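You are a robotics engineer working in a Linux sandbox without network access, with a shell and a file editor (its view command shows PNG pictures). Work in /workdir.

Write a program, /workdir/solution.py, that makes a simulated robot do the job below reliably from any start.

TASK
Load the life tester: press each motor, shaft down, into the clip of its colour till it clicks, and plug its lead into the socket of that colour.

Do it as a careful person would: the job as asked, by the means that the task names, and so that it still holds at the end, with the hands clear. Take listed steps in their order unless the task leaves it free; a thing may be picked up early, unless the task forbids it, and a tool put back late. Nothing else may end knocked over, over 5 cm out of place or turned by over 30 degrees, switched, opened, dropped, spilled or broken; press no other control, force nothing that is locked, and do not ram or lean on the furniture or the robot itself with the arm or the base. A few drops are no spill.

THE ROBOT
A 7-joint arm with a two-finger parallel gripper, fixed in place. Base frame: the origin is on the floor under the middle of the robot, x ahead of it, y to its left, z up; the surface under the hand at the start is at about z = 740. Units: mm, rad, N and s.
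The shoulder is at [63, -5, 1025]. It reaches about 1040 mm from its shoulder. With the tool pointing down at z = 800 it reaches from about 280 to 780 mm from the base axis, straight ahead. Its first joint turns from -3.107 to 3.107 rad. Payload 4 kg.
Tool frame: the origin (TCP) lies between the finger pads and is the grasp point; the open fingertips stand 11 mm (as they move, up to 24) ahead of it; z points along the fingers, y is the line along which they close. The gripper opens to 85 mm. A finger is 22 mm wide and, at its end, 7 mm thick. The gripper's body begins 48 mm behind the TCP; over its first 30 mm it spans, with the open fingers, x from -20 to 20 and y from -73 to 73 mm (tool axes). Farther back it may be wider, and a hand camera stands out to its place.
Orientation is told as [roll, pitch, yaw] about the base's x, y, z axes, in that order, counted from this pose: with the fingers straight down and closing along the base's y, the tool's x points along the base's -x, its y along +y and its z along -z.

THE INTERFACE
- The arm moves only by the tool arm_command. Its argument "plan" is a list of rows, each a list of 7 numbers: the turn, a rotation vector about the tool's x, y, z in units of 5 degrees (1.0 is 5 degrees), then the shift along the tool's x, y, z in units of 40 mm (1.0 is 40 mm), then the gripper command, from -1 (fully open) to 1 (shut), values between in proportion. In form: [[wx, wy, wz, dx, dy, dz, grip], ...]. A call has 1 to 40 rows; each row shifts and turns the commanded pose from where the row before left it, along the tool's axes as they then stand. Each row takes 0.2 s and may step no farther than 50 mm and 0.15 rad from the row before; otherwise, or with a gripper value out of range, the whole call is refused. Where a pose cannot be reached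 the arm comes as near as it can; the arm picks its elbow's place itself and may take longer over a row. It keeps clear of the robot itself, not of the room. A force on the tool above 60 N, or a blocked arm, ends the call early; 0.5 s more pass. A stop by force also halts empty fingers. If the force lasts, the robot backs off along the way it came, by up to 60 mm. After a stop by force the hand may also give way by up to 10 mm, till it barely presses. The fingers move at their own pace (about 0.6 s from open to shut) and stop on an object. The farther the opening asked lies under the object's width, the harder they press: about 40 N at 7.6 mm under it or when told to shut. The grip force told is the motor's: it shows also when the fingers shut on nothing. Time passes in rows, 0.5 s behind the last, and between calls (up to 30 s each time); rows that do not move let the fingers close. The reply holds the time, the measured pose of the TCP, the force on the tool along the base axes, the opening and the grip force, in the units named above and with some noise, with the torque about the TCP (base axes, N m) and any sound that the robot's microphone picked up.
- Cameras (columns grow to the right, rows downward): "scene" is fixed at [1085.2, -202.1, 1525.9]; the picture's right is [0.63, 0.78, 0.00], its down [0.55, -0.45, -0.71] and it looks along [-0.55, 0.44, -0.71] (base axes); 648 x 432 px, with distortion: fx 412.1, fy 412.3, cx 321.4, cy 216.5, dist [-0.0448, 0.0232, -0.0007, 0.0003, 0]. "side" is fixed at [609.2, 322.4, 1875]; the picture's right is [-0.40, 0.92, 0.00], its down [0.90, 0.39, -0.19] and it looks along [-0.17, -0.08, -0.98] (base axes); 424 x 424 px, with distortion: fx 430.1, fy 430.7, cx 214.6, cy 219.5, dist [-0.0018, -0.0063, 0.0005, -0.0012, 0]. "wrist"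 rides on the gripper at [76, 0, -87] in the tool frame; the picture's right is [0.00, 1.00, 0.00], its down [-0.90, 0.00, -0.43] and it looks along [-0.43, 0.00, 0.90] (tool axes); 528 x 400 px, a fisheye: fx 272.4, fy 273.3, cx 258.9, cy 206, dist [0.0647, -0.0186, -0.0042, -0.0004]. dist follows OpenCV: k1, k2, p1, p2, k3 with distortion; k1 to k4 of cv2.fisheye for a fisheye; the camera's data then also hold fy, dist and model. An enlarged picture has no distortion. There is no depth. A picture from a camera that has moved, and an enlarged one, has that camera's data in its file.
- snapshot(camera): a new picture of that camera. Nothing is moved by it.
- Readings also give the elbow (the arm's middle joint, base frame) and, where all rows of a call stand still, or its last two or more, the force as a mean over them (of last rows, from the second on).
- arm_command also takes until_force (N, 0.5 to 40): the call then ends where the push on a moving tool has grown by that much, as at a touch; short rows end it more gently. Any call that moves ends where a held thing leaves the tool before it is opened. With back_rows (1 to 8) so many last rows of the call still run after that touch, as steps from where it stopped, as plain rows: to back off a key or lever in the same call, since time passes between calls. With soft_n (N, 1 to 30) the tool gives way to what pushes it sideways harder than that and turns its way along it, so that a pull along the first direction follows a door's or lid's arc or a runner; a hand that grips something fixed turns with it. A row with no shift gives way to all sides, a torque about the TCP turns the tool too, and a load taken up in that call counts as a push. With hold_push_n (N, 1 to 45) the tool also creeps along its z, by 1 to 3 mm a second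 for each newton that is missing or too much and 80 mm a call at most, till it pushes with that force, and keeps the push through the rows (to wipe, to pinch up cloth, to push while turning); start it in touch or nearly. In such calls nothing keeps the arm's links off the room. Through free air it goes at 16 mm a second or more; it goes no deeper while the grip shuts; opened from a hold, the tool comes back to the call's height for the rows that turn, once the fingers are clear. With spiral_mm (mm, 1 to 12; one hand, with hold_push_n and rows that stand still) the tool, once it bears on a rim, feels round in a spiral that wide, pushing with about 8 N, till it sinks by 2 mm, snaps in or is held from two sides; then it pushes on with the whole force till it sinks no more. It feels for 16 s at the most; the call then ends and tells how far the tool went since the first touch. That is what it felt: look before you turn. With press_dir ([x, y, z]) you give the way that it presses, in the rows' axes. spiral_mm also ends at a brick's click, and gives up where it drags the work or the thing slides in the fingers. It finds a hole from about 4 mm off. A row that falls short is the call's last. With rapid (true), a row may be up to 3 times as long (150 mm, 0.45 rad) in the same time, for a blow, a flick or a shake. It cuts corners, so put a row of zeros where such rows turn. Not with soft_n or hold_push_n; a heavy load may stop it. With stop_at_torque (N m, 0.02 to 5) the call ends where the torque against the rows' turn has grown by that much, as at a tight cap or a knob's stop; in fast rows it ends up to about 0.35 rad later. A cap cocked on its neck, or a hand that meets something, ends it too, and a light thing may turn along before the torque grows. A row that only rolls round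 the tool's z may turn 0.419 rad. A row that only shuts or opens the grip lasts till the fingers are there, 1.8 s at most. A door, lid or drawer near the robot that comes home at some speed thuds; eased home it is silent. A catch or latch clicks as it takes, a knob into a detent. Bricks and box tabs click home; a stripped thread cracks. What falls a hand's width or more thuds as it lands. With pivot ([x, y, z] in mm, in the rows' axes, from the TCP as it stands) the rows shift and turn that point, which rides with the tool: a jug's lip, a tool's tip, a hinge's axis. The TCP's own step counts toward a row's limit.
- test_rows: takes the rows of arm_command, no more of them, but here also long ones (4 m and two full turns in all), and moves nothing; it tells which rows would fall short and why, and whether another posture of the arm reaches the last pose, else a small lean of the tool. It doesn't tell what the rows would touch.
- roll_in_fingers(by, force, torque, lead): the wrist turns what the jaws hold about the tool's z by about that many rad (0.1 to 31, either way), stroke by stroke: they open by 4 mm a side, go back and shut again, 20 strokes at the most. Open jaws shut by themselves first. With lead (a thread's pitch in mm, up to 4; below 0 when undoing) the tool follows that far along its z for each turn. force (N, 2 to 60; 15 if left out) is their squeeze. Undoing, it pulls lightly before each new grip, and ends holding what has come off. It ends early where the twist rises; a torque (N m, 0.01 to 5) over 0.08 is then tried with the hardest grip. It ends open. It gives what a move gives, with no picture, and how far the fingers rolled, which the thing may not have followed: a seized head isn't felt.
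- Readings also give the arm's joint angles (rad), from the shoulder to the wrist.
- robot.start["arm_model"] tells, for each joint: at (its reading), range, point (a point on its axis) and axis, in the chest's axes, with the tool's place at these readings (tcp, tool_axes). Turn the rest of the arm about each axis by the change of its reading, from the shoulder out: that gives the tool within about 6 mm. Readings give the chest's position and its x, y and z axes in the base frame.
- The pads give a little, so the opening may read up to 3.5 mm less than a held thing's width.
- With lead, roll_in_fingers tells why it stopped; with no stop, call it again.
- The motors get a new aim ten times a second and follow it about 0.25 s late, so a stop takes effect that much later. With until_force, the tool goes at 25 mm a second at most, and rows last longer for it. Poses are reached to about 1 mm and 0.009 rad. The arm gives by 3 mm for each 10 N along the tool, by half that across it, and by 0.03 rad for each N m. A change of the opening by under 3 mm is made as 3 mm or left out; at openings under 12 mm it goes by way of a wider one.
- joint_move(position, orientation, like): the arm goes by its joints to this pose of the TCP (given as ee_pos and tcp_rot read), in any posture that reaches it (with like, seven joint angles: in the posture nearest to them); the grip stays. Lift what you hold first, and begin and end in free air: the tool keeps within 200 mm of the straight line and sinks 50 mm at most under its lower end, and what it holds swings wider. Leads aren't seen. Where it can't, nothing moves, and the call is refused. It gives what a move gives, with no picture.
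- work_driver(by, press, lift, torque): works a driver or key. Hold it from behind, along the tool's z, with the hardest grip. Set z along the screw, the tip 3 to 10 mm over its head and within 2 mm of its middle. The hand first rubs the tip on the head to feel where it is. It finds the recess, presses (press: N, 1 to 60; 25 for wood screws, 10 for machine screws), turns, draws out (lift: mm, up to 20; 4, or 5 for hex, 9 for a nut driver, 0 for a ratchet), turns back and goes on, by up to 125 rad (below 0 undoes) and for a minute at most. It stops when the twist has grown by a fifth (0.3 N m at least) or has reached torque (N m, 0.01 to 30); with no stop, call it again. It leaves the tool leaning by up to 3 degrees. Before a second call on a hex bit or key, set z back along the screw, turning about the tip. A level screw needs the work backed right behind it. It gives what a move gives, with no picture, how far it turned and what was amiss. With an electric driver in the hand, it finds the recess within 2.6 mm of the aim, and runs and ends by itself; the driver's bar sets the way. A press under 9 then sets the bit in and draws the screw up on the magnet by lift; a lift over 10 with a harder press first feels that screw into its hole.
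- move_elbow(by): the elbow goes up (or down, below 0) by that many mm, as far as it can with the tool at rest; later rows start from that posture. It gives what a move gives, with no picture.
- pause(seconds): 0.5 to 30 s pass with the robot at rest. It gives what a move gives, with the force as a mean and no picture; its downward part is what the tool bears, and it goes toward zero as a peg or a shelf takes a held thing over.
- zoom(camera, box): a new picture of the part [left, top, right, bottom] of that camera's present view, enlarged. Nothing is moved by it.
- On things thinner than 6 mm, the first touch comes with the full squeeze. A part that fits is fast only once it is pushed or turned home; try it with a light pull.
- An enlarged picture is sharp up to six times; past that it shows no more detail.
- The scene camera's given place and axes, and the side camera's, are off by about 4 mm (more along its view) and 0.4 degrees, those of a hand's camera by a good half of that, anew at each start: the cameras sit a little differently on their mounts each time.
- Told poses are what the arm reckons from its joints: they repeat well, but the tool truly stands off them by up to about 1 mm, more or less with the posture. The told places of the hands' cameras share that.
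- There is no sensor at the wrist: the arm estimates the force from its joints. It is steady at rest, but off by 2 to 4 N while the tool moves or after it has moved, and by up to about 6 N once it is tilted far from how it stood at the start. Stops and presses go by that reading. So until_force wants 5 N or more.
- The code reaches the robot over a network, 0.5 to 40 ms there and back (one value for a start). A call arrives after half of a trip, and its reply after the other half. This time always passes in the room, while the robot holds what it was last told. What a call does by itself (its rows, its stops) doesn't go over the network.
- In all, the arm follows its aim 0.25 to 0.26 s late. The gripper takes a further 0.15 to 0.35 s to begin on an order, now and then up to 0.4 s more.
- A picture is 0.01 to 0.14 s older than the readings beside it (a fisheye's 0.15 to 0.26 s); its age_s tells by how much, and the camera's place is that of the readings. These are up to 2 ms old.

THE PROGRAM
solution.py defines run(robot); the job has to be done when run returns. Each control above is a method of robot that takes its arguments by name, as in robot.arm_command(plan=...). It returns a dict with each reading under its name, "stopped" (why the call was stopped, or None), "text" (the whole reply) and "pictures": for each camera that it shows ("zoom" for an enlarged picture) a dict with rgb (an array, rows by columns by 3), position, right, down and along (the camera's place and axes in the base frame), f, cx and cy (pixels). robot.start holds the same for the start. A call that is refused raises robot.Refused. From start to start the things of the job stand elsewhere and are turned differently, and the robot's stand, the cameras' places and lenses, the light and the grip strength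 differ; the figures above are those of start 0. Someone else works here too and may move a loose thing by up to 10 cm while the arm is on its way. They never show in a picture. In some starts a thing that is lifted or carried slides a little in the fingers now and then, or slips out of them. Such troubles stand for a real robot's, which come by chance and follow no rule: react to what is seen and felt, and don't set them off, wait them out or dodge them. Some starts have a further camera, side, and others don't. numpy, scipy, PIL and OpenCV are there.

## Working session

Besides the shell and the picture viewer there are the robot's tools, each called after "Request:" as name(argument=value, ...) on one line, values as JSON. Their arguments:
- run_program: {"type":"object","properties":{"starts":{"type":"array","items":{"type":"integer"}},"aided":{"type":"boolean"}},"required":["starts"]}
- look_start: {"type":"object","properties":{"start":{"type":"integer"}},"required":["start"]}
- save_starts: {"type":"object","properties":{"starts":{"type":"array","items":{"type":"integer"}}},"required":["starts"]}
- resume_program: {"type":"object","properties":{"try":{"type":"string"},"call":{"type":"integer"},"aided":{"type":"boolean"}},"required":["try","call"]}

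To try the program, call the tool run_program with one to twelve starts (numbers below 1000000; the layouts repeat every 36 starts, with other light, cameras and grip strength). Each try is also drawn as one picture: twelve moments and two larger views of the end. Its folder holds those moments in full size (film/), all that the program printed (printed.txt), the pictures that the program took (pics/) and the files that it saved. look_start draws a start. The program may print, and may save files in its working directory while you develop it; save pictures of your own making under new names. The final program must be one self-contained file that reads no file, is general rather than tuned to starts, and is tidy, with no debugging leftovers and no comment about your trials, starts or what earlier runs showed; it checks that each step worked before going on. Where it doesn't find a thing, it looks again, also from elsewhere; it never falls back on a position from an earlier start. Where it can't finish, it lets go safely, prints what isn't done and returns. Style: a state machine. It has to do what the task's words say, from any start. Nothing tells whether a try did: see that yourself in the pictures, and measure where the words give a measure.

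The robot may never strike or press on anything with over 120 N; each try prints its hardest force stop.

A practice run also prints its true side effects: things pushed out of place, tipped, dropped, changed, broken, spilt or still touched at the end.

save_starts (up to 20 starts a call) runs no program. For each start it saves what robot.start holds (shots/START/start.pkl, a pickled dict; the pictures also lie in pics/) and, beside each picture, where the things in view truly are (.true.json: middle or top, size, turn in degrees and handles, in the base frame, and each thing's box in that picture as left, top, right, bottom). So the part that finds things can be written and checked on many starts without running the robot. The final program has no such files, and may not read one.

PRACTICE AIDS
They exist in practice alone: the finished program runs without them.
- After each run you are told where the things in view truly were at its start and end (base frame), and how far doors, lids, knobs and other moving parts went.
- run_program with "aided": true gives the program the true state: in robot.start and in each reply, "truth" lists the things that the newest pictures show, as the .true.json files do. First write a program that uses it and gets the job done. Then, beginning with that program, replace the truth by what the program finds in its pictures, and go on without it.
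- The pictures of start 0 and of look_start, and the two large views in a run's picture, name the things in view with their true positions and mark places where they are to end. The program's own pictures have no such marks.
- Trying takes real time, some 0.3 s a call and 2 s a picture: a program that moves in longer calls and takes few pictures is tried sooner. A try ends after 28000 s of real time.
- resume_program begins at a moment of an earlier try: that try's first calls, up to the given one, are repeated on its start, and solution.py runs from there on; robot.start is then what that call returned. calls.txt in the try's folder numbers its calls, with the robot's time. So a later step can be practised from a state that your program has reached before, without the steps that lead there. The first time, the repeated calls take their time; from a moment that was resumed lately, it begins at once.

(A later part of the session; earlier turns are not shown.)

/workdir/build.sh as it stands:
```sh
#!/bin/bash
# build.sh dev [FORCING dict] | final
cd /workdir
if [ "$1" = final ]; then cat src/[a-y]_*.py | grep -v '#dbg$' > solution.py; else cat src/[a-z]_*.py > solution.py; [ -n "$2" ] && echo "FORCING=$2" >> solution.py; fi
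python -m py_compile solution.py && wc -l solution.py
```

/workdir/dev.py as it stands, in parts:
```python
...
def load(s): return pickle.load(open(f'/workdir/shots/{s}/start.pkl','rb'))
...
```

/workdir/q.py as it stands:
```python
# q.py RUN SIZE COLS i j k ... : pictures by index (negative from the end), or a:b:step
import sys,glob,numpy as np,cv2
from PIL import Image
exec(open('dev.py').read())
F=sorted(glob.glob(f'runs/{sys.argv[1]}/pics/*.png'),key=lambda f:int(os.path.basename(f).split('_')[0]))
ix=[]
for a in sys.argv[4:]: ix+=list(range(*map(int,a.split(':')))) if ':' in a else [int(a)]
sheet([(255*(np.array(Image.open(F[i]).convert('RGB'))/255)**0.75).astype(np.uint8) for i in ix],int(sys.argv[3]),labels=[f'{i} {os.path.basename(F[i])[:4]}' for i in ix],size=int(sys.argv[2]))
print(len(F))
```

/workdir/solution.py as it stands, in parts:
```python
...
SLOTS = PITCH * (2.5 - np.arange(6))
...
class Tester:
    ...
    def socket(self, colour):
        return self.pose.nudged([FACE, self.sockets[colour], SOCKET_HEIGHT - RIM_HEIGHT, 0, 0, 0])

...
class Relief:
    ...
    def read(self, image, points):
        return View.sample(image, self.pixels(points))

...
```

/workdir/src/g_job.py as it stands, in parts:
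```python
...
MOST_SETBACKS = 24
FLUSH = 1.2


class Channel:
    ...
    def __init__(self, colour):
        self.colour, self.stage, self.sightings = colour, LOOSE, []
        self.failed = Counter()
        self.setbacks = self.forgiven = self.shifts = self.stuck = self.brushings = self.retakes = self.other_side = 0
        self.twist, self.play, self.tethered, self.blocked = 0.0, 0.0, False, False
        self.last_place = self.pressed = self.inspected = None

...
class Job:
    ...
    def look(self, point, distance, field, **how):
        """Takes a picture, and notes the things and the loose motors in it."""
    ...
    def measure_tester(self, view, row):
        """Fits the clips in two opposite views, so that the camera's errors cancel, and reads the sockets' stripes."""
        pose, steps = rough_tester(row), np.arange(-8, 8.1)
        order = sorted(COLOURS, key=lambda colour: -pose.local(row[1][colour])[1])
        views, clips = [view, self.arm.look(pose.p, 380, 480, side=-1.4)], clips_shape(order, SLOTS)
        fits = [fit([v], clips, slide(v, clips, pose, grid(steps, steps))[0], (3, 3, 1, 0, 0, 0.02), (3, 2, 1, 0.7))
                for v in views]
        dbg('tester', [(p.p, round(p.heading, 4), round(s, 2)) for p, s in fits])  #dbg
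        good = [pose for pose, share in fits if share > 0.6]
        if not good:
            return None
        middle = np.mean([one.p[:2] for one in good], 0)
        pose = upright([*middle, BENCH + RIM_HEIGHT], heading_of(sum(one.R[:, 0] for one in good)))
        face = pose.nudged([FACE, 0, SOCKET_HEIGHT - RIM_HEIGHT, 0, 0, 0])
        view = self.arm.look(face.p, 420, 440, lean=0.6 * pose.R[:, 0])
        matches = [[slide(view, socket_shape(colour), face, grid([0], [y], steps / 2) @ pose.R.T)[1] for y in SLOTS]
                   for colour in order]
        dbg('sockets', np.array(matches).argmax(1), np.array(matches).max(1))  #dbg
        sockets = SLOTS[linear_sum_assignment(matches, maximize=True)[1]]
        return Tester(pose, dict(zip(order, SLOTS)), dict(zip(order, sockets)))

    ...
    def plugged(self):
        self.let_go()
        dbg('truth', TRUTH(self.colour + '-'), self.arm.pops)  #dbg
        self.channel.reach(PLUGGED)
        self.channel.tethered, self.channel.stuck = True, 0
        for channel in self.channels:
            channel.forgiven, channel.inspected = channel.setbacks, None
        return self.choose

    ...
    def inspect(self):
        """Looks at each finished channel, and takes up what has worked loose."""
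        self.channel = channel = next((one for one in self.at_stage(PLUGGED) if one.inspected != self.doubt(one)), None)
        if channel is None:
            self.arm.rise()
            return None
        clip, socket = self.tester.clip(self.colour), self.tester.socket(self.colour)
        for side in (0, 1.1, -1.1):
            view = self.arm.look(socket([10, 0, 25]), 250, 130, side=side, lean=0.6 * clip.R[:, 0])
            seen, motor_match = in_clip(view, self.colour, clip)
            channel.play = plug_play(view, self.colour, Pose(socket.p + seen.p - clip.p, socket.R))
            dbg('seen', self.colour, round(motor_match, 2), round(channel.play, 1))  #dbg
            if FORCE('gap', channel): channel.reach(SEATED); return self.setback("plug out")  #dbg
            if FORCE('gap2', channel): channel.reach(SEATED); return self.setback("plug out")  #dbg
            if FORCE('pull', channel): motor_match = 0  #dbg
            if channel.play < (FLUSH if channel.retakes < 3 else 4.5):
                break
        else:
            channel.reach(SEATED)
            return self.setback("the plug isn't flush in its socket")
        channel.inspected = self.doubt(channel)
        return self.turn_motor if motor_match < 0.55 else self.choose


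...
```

View /workdir/tmp/a.png

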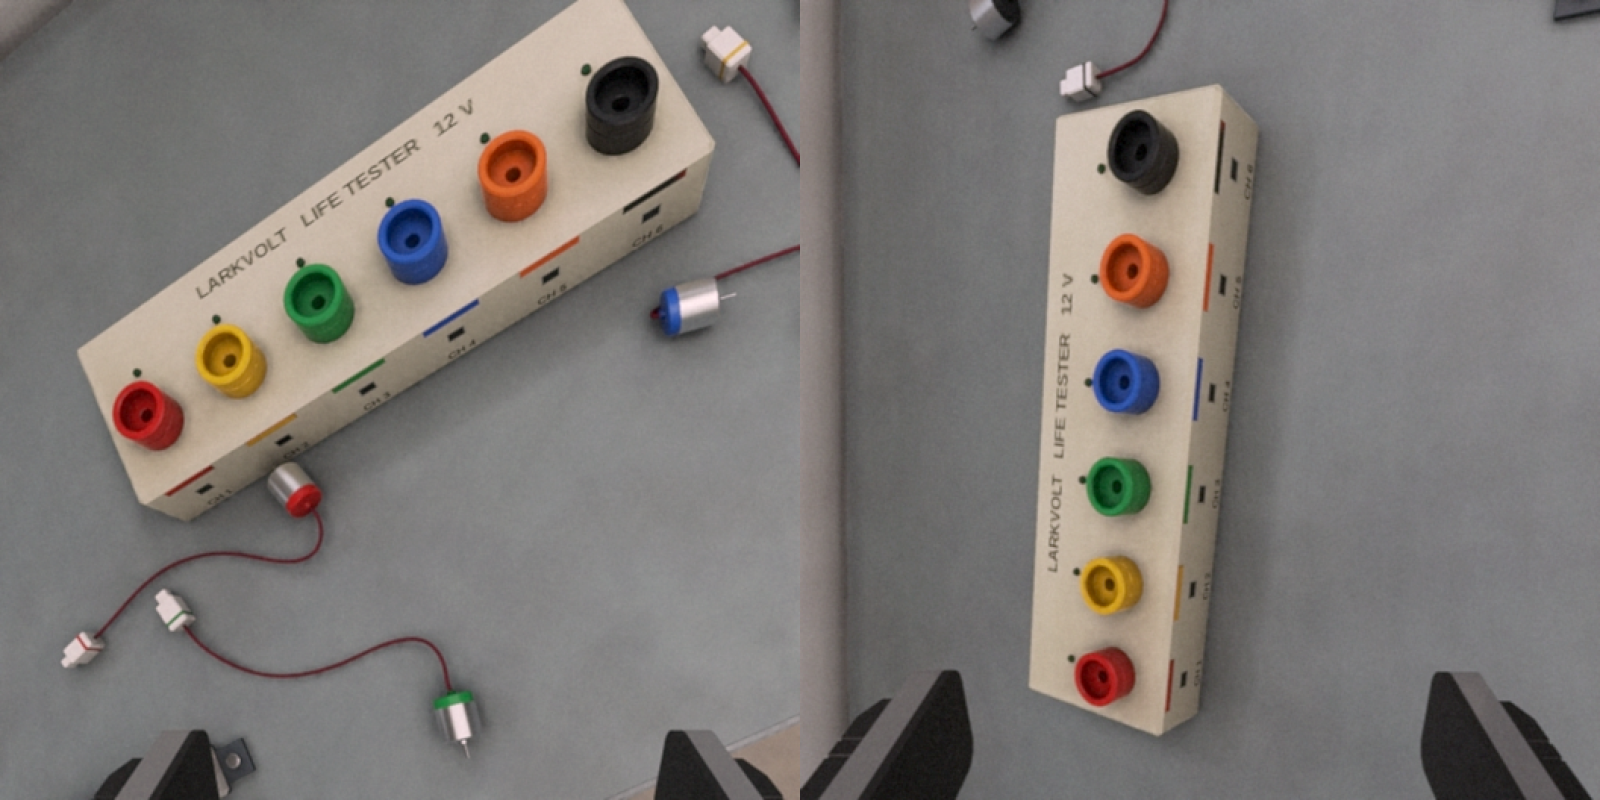

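```bash
cd /workdir && python q.py 050_start1028 257 7 -62:-6:1; cp tmp/a.png tmp/b1.png; grep -n "def lead_before" -A14 src/d_find.py; grep -n "def plug_play" -A16 src/d_find.py
```

```text
115
153:def lead_before(view, socket):
154-    return lead_over(view, socket(grid([-2], np.arange(-9, 9.1), np.arange(-7, 7.1))), 0.3) > 7
155-
156-
157-def lead_across(view, motor):
158-    return lead_over(view, motor(grid(np.arange(7, 26), np.arange(-9, 9.1), [9]))) > 8
159-
160-
161-def lead_under(view, motor):
162-    return lead_over(view, motor(grid(MOTOR_BODY + np.arange(1, 14), np.arange(-9, 9.1)))) > 1
163-
164-
165-def in_clip(view, colour, clip):
166-    """The pose of a clip with its motor in it, and the match."""
167-    steps, fits = np.arange(-4, 4.1), []
180:def plug_play(view, colour, socket):
181-    """How far a plug is from sitting flush: its gap to the tester's face, or its skew with 0.8 mm to the degree."""
182-    plug, match = in_socket(view, colour, socket)
183-    plug, _ = fit([view], plug_shape(colour), plug, (1, 1, 0.3, 0.03, 0.03, 0.1), (1.5, 1, 0.6))
184-    dbg('play', socket.local(plug.p), round(np.degrees(wrap(plug.heading - socket.heading)), 1), round(match, 2))  #dbg
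185-    skew = np.degrees(abs(wrap(plug.heading - socket.heading)))
186-    return max(-socket.local(plug.p)[0], 0.8 * skew) if match > 0.35 else np.inf
187-
188-
189-def in_fingers(view, shape, held):
190-    """The pose in the tool's frame of a held thing that may have slid or swung, if it can be made out."""
191-    def rated(pose, doubt):
192-        pose, share = fit([view], shape, pose, doubt, (1.5, 1, 0.6))
193-        return share + match_of(view, shape, pose, 0.5), share, view.tool.inverse() * pose
194-
195-    unmoved = rated(view.tool * held, (0.7, 0.3, 0.7, 0, 0.01, 0.005))
196-    steps, contact = np.arange(-12, 12.1), Pose([0, 0, fingertip(view.width) - 6], np.eye(3))
```

View /workdir/tmp/b1.png

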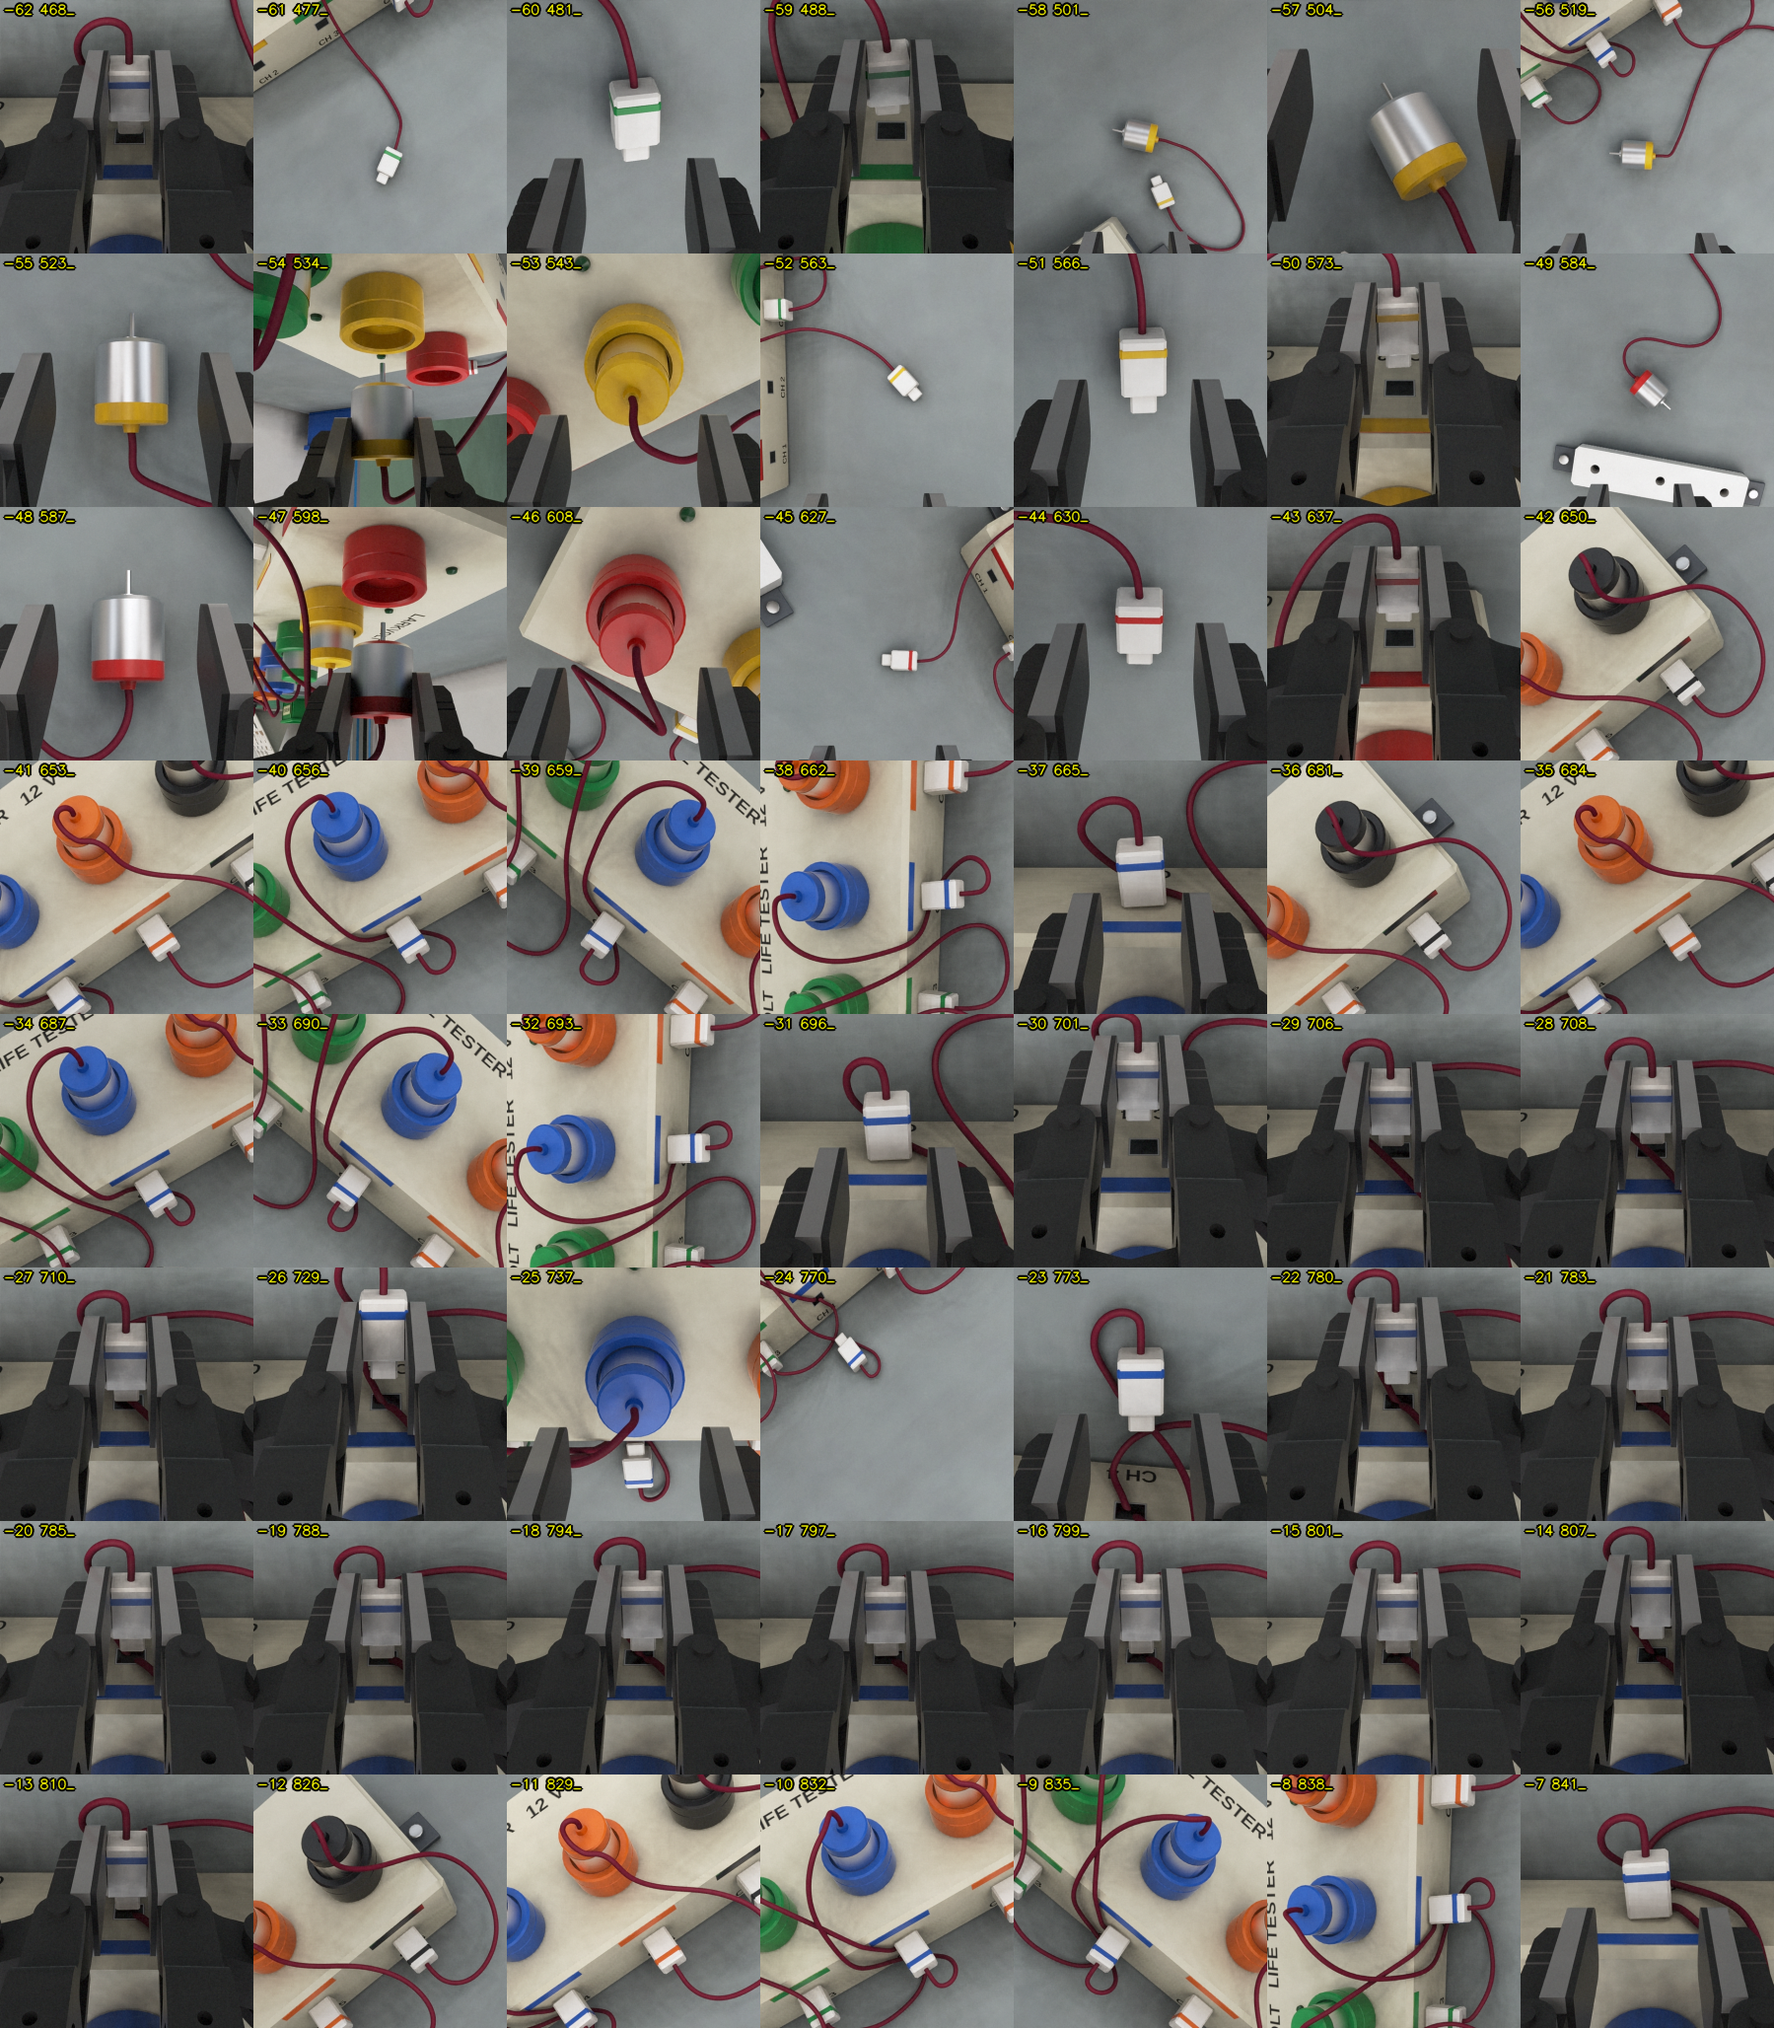

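```bash
cd /workdir && python q.py 050_start1031 225 8 -86:-6:1; cp tmp/a.png tmp/b1.png
```

```text
155
```

View /workdir/tmp/b1.png

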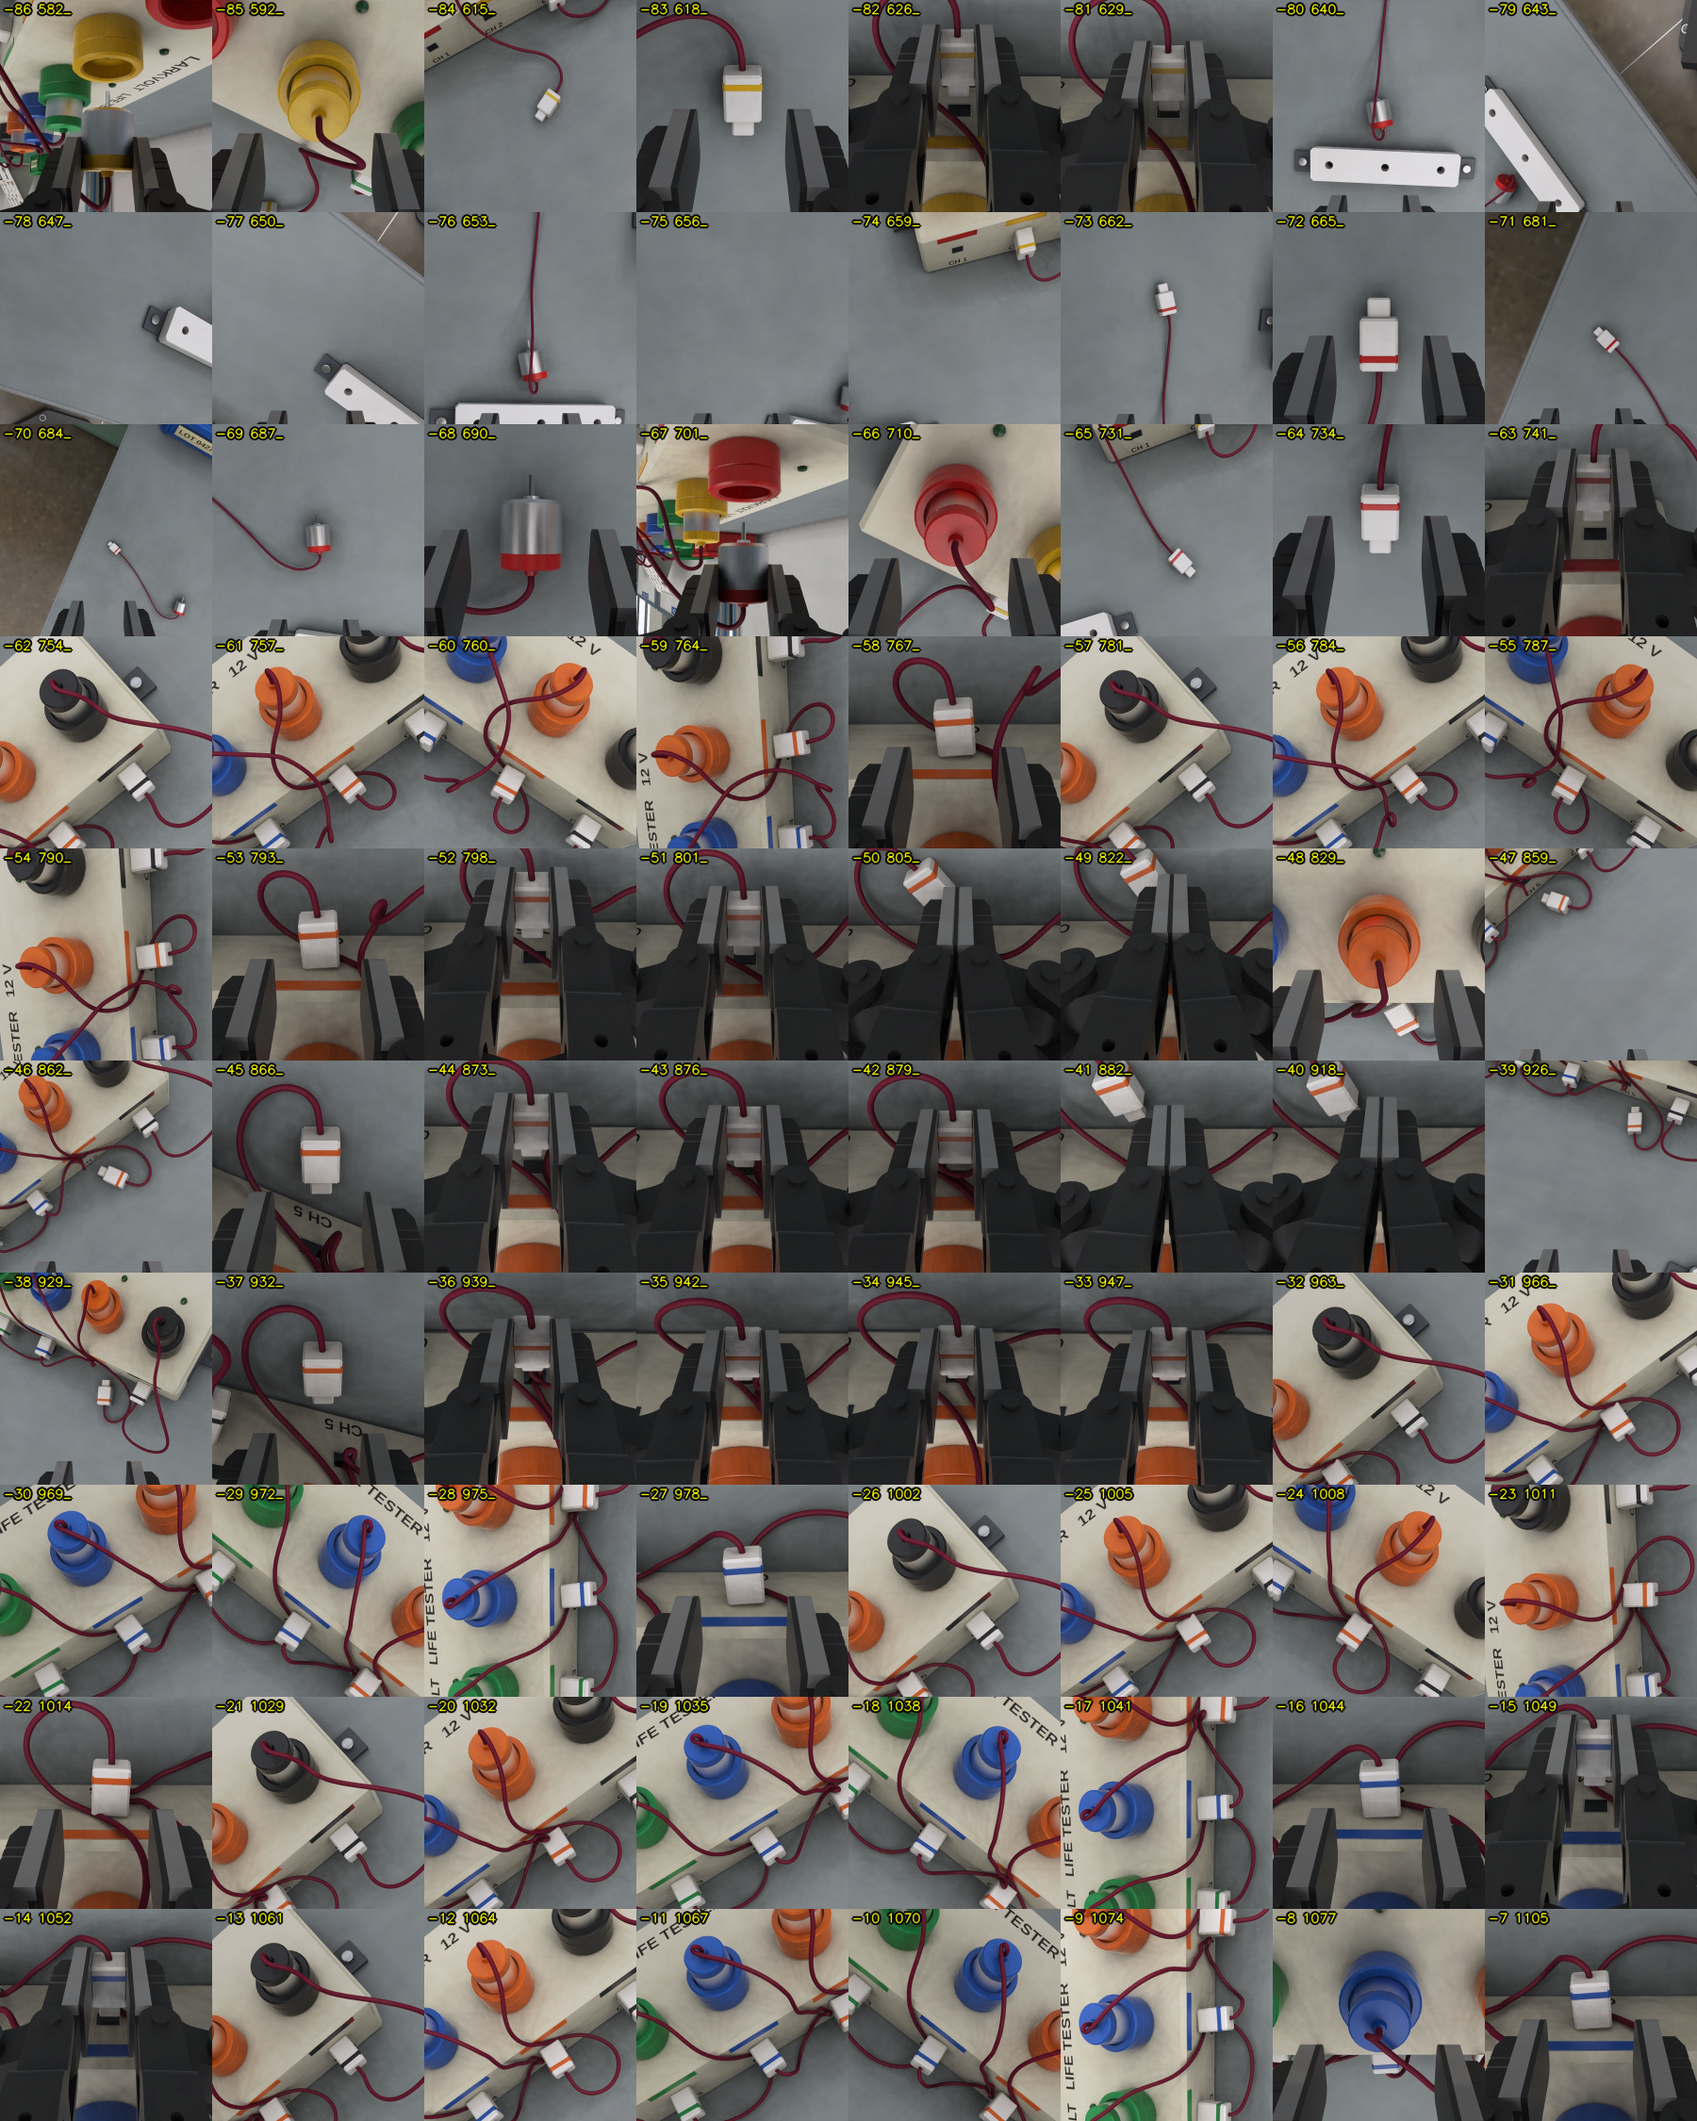

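```bash
cd /workdir && rm -rf src_old11 && cp -r src src_old11 && grep -n "pops\|clicked" src/e_arm.py; python - <<'E'
p='src/g_job.py'; s=open(p).read()
def sub(a,b):
    global s
    assert s.count(a)==1,(a,s.count(a)); s=s.replace(a,b)
sub('''        """Fits the clips in two opposite views, so that the camera's errors cancel, and reads the sockets' stripes."""
''','''        """Fits the clips in two opposite views, so that the camera's errors cancel, and reads the sockets' stripes.

        Where the thin stripes leave a doubt, a socket belongs to the clip behind it.
        """
''')
sub("linear_sum_assignment(matches, maximize=True)","linear_sum_assignment(matches + 0.25 * np.eye(len(SLOTS)), maximize=True)")
sub("self.last_place = self.pressed = self.inspected = None","self.last_place = self.pressed = self.latched = self.inspected = None")
sub('''        self.channel.tethered, self.channel.stuck = True, 0
''','''        self.channel.tethered, self.channel.stuck = True, 0
        if self.arm.clicked:
            self.channel.latched = self.arm.pops
''')
sub('''        """Looks at each finished channel, and takes up what has worked loose."""
''','''        """Looks at each finished channel, and takes up what has worked loose.

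        A plug that is a little askew is pushed once more; it is drawn out only if it may have lost its catch.
        """
''')
sub('''        for side in (0, 1.1, -1.1):
            view = self.arm.look(socket([10, 0, 25])''','''        settled = channel.retakes > (0 if channel.latched == self.arm.pops else 2)
        for side in (0, 1.1, -1.1):
            view = self.arm.look(socket([10, 0, 25])''')
sub("if channel.play < (FLUSH if channel.retakes < 3 else 4.5):","if channel.play < (ASKEW if settled else FLUSH):")
sub("FLUSH = 1.2\n","FLUSH, ASKEW = 1.2, 4.5\n")
open(p,'w').write(s)
E
./build.sh final && cp solution.py final_v3.py && diff final_v2.py final_v3.py; python -c "import solution"; python - <<'E'
import pickle,numpy as np
from scipy.optimize import linear_sum_assignment as L
o=[x for r,x in pickle.load(open('/workdir/tmp/sk.pkl','rb')) if x]
print('identity',sum((L(x[1]+0.25*np.eye(6),maximize=True)[1]==np.arange(6)).all() for x in o),len(o))
E
for d in runs/050_* runs/044_start1006; do echo $d $(stat -c %y $d/printed.txt | cut -c12-19) $(tail -1 $d/calls.txt); done
```

```text
127:        self.opening, self.clicked, self.pops, self.tints = OPEN, False, 0, []
136:            self.clicked = sound != "pop"
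137:            self.pops += sound == "pop"
145:        self.clicked = False
188:        dbg('  push', self.tool.p, self.force, self.clicked)  #dbg
190:            if self.clicked or -self.force @ way > 47 or not self.move(shifted(self.station, 3 * way), rest=1):
192:        dbg('  push', self.tool.p, self.force, self.clicked)  #dbg
196:        dbg('  eased', self.tool.p, self.force, self.clicked)  #dbg
200:        start, height, pops = self.station, self.tool.p[2], self.pops
205:        fast, self.pops = risen < 0.7 and self.pops == pops, pops
1970 solution.py
1299c1299
< FLUSH = 1.2
---
> FLUSH, ASKEW = 1.2, 4.5
1310c1310
<         self.last_place = self.pressed = self.inspected = None
---
>         self.last_place = self.pressed = self.latched = self.inspected = None
1433c1433,1436
<         """Fits the clips in two opposite views, so that the camera's errors cancel, and reads the sockets' stripes."""
---
>         """Fits the clips in two opposite views, so that the camera's errors cancel, and reads the sockets' stripes.
> 
>         Where the thin stripes leave a doubt, a socket belongs to the clip behind it.
>         """
1448c1451
<         sockets = SLOTS[linear_sum_assignment(matches, maximize=True)[1]]
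---
>         sockets = SLOTS[linear_sum_assignment(matches + 0.25 * np.eye(len(SLOTS)), maximize=True)[1]]
1923a1927,1928
>         if self.arm.clicked:
>             self.channel.latched = self.arm.pops
1931c1936,1939
<         """Looks at each finished channel, and takes up what has worked loose."""
---
>         """Looks at each finished channel, and takes up what has worked loose.
> 
>         A plug that is a little askew is pushed once more; it is drawn out only if it may have lost its catch.
>         """
1936a1945
>         settled = channel.retakes > (0 if channel.latched == self.arm.pops else 2)
1941c1950
<             if channel.play < (FLUSH if channel.retakes < 3 else 4.5):
---
>             if channel.play < (ASKEW if settled else FLUSH):
identity 34 34
runs/050_start1025 00:25:24 833 1983.7 s zoom
runs/050_start1026 23:53:40 532 1236.7 s zoom
runs/050_start1027 00:07:52 498 1223.3 s zoom
runs/050_start1028 00:31:22 808 1960.6 s zoom
runs/050_start1029 00:10:55 532 1151.9 s zoom
runs/050_start1030 00:10:09 597 1516.6 s zoom
runs/050_start1031 00:37:19 1069 2300.8 s zoom
runs/050_start1032 00:21:24 683 1646.7 s zoom
runs/050_start1033 02:12:40 4513 7989.1 s zoom
runs/050_start1034 00:04:46 565 1390.8 s zoom
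runs/050_start1035 00:15:38 690 1725.7 s zoom
runs/044_start1006 22:41:36 863 2013.5 s zoom
```

Request:
run_program(starts=[1033], aided=false)

```text
start 1033: the program ran to its end; ended at 1322 s after 550 calls; force stops 0; side effects: none; picture: runs/051_start1033/film.png
truly, at the start (base frame, mm): motor lead middle [518.0, 177.0, 743.0]; red test motor middle [462.0, 187.0, 752.0], turned 30.0 degrees; red-banded plug middle [637.0, 176.0, 746.0], turned -64.0 degrees; motor lead middle [603.0, -482.0, 748.0]; yellow test motor middle [647.0, -456.0, 752.0], turned -132.0 degrees; yellow-banded plug middle [591.0, -429.0, 746.0], turned -78.0 degrees; motor lead middle [498.0, 204.0, 746.0]; green test motor middle [562.0, 290.0, 752.0], turned 69.0 degrees; green-banded plug middle [496.0, 105.0, 746.0], turned -88.0 degrees; motor lead middle [521.0, -510.0, 744.0]; blue test motor middle [468.0, -518.0, 752.0], turned 13.0 degrees; blue-banded plug middle [637.0, -509.0, 746.0], turned -112.0 degrees; motor lead middle [514.0, 252.0, 745.0]; orange test motor middle [456.0, 243.0, 752.0], turned 76.0 degrees; orange-banded plug middle [637.0, 239.0, 746.0], turned -89.0 degrees; motor lead middle [682.0, -432.0, 745.0]
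truly, at the end (base frame, mm): motor lead middle [570.0, -20.0, 797.0]; red test motor middle [600.0, 5.0, 810.0], turned 67.0 degrees; red-banded plug middle [553.0, 5.0, 767.0], turned -90.0 degrees; motor lead middle [543.0, -77.0, 809.0]; yellow test motor middle [600.0, -57.0, 810.0], turned -34.0 degrees; yellow-banded plug middle [553.0, -57.0, 767.0], turned -90.0 degrees; motor lead middle [552.0, -102.0, 795.0]; green test motor middle [600.0, -119.0, 810.0], turned 9.0 degrees; green-banded plug middle [553.0, -119.0, 767.0], turned -90.0 degrees; motor lead middle [550.0, -194.0, 793.0]; blue test motor middle [600.0, -181.0, 810.0], turned 1.0 degrees; blue-banded plug middle [553.0, -181.0, 767.0], turned 90.0 degrees; motor lead middle [553.0, -257.0, 793.0]; orange test motor middle [600.0, -243.0, 810.0], turned 30.0 degrees; orange-banded plug middle [553.0, -243.0, 767.0], turned 90.0 degrees; motor lead middle [547.0, -329.0, 793.0]
Orange: the carry was given up.
Yellow: it slipped out of the fingers.
Yellow: it slipped out of the fingers.
Red: it slipped out of the fingers.
Red: it slipped out of the fingers.
```

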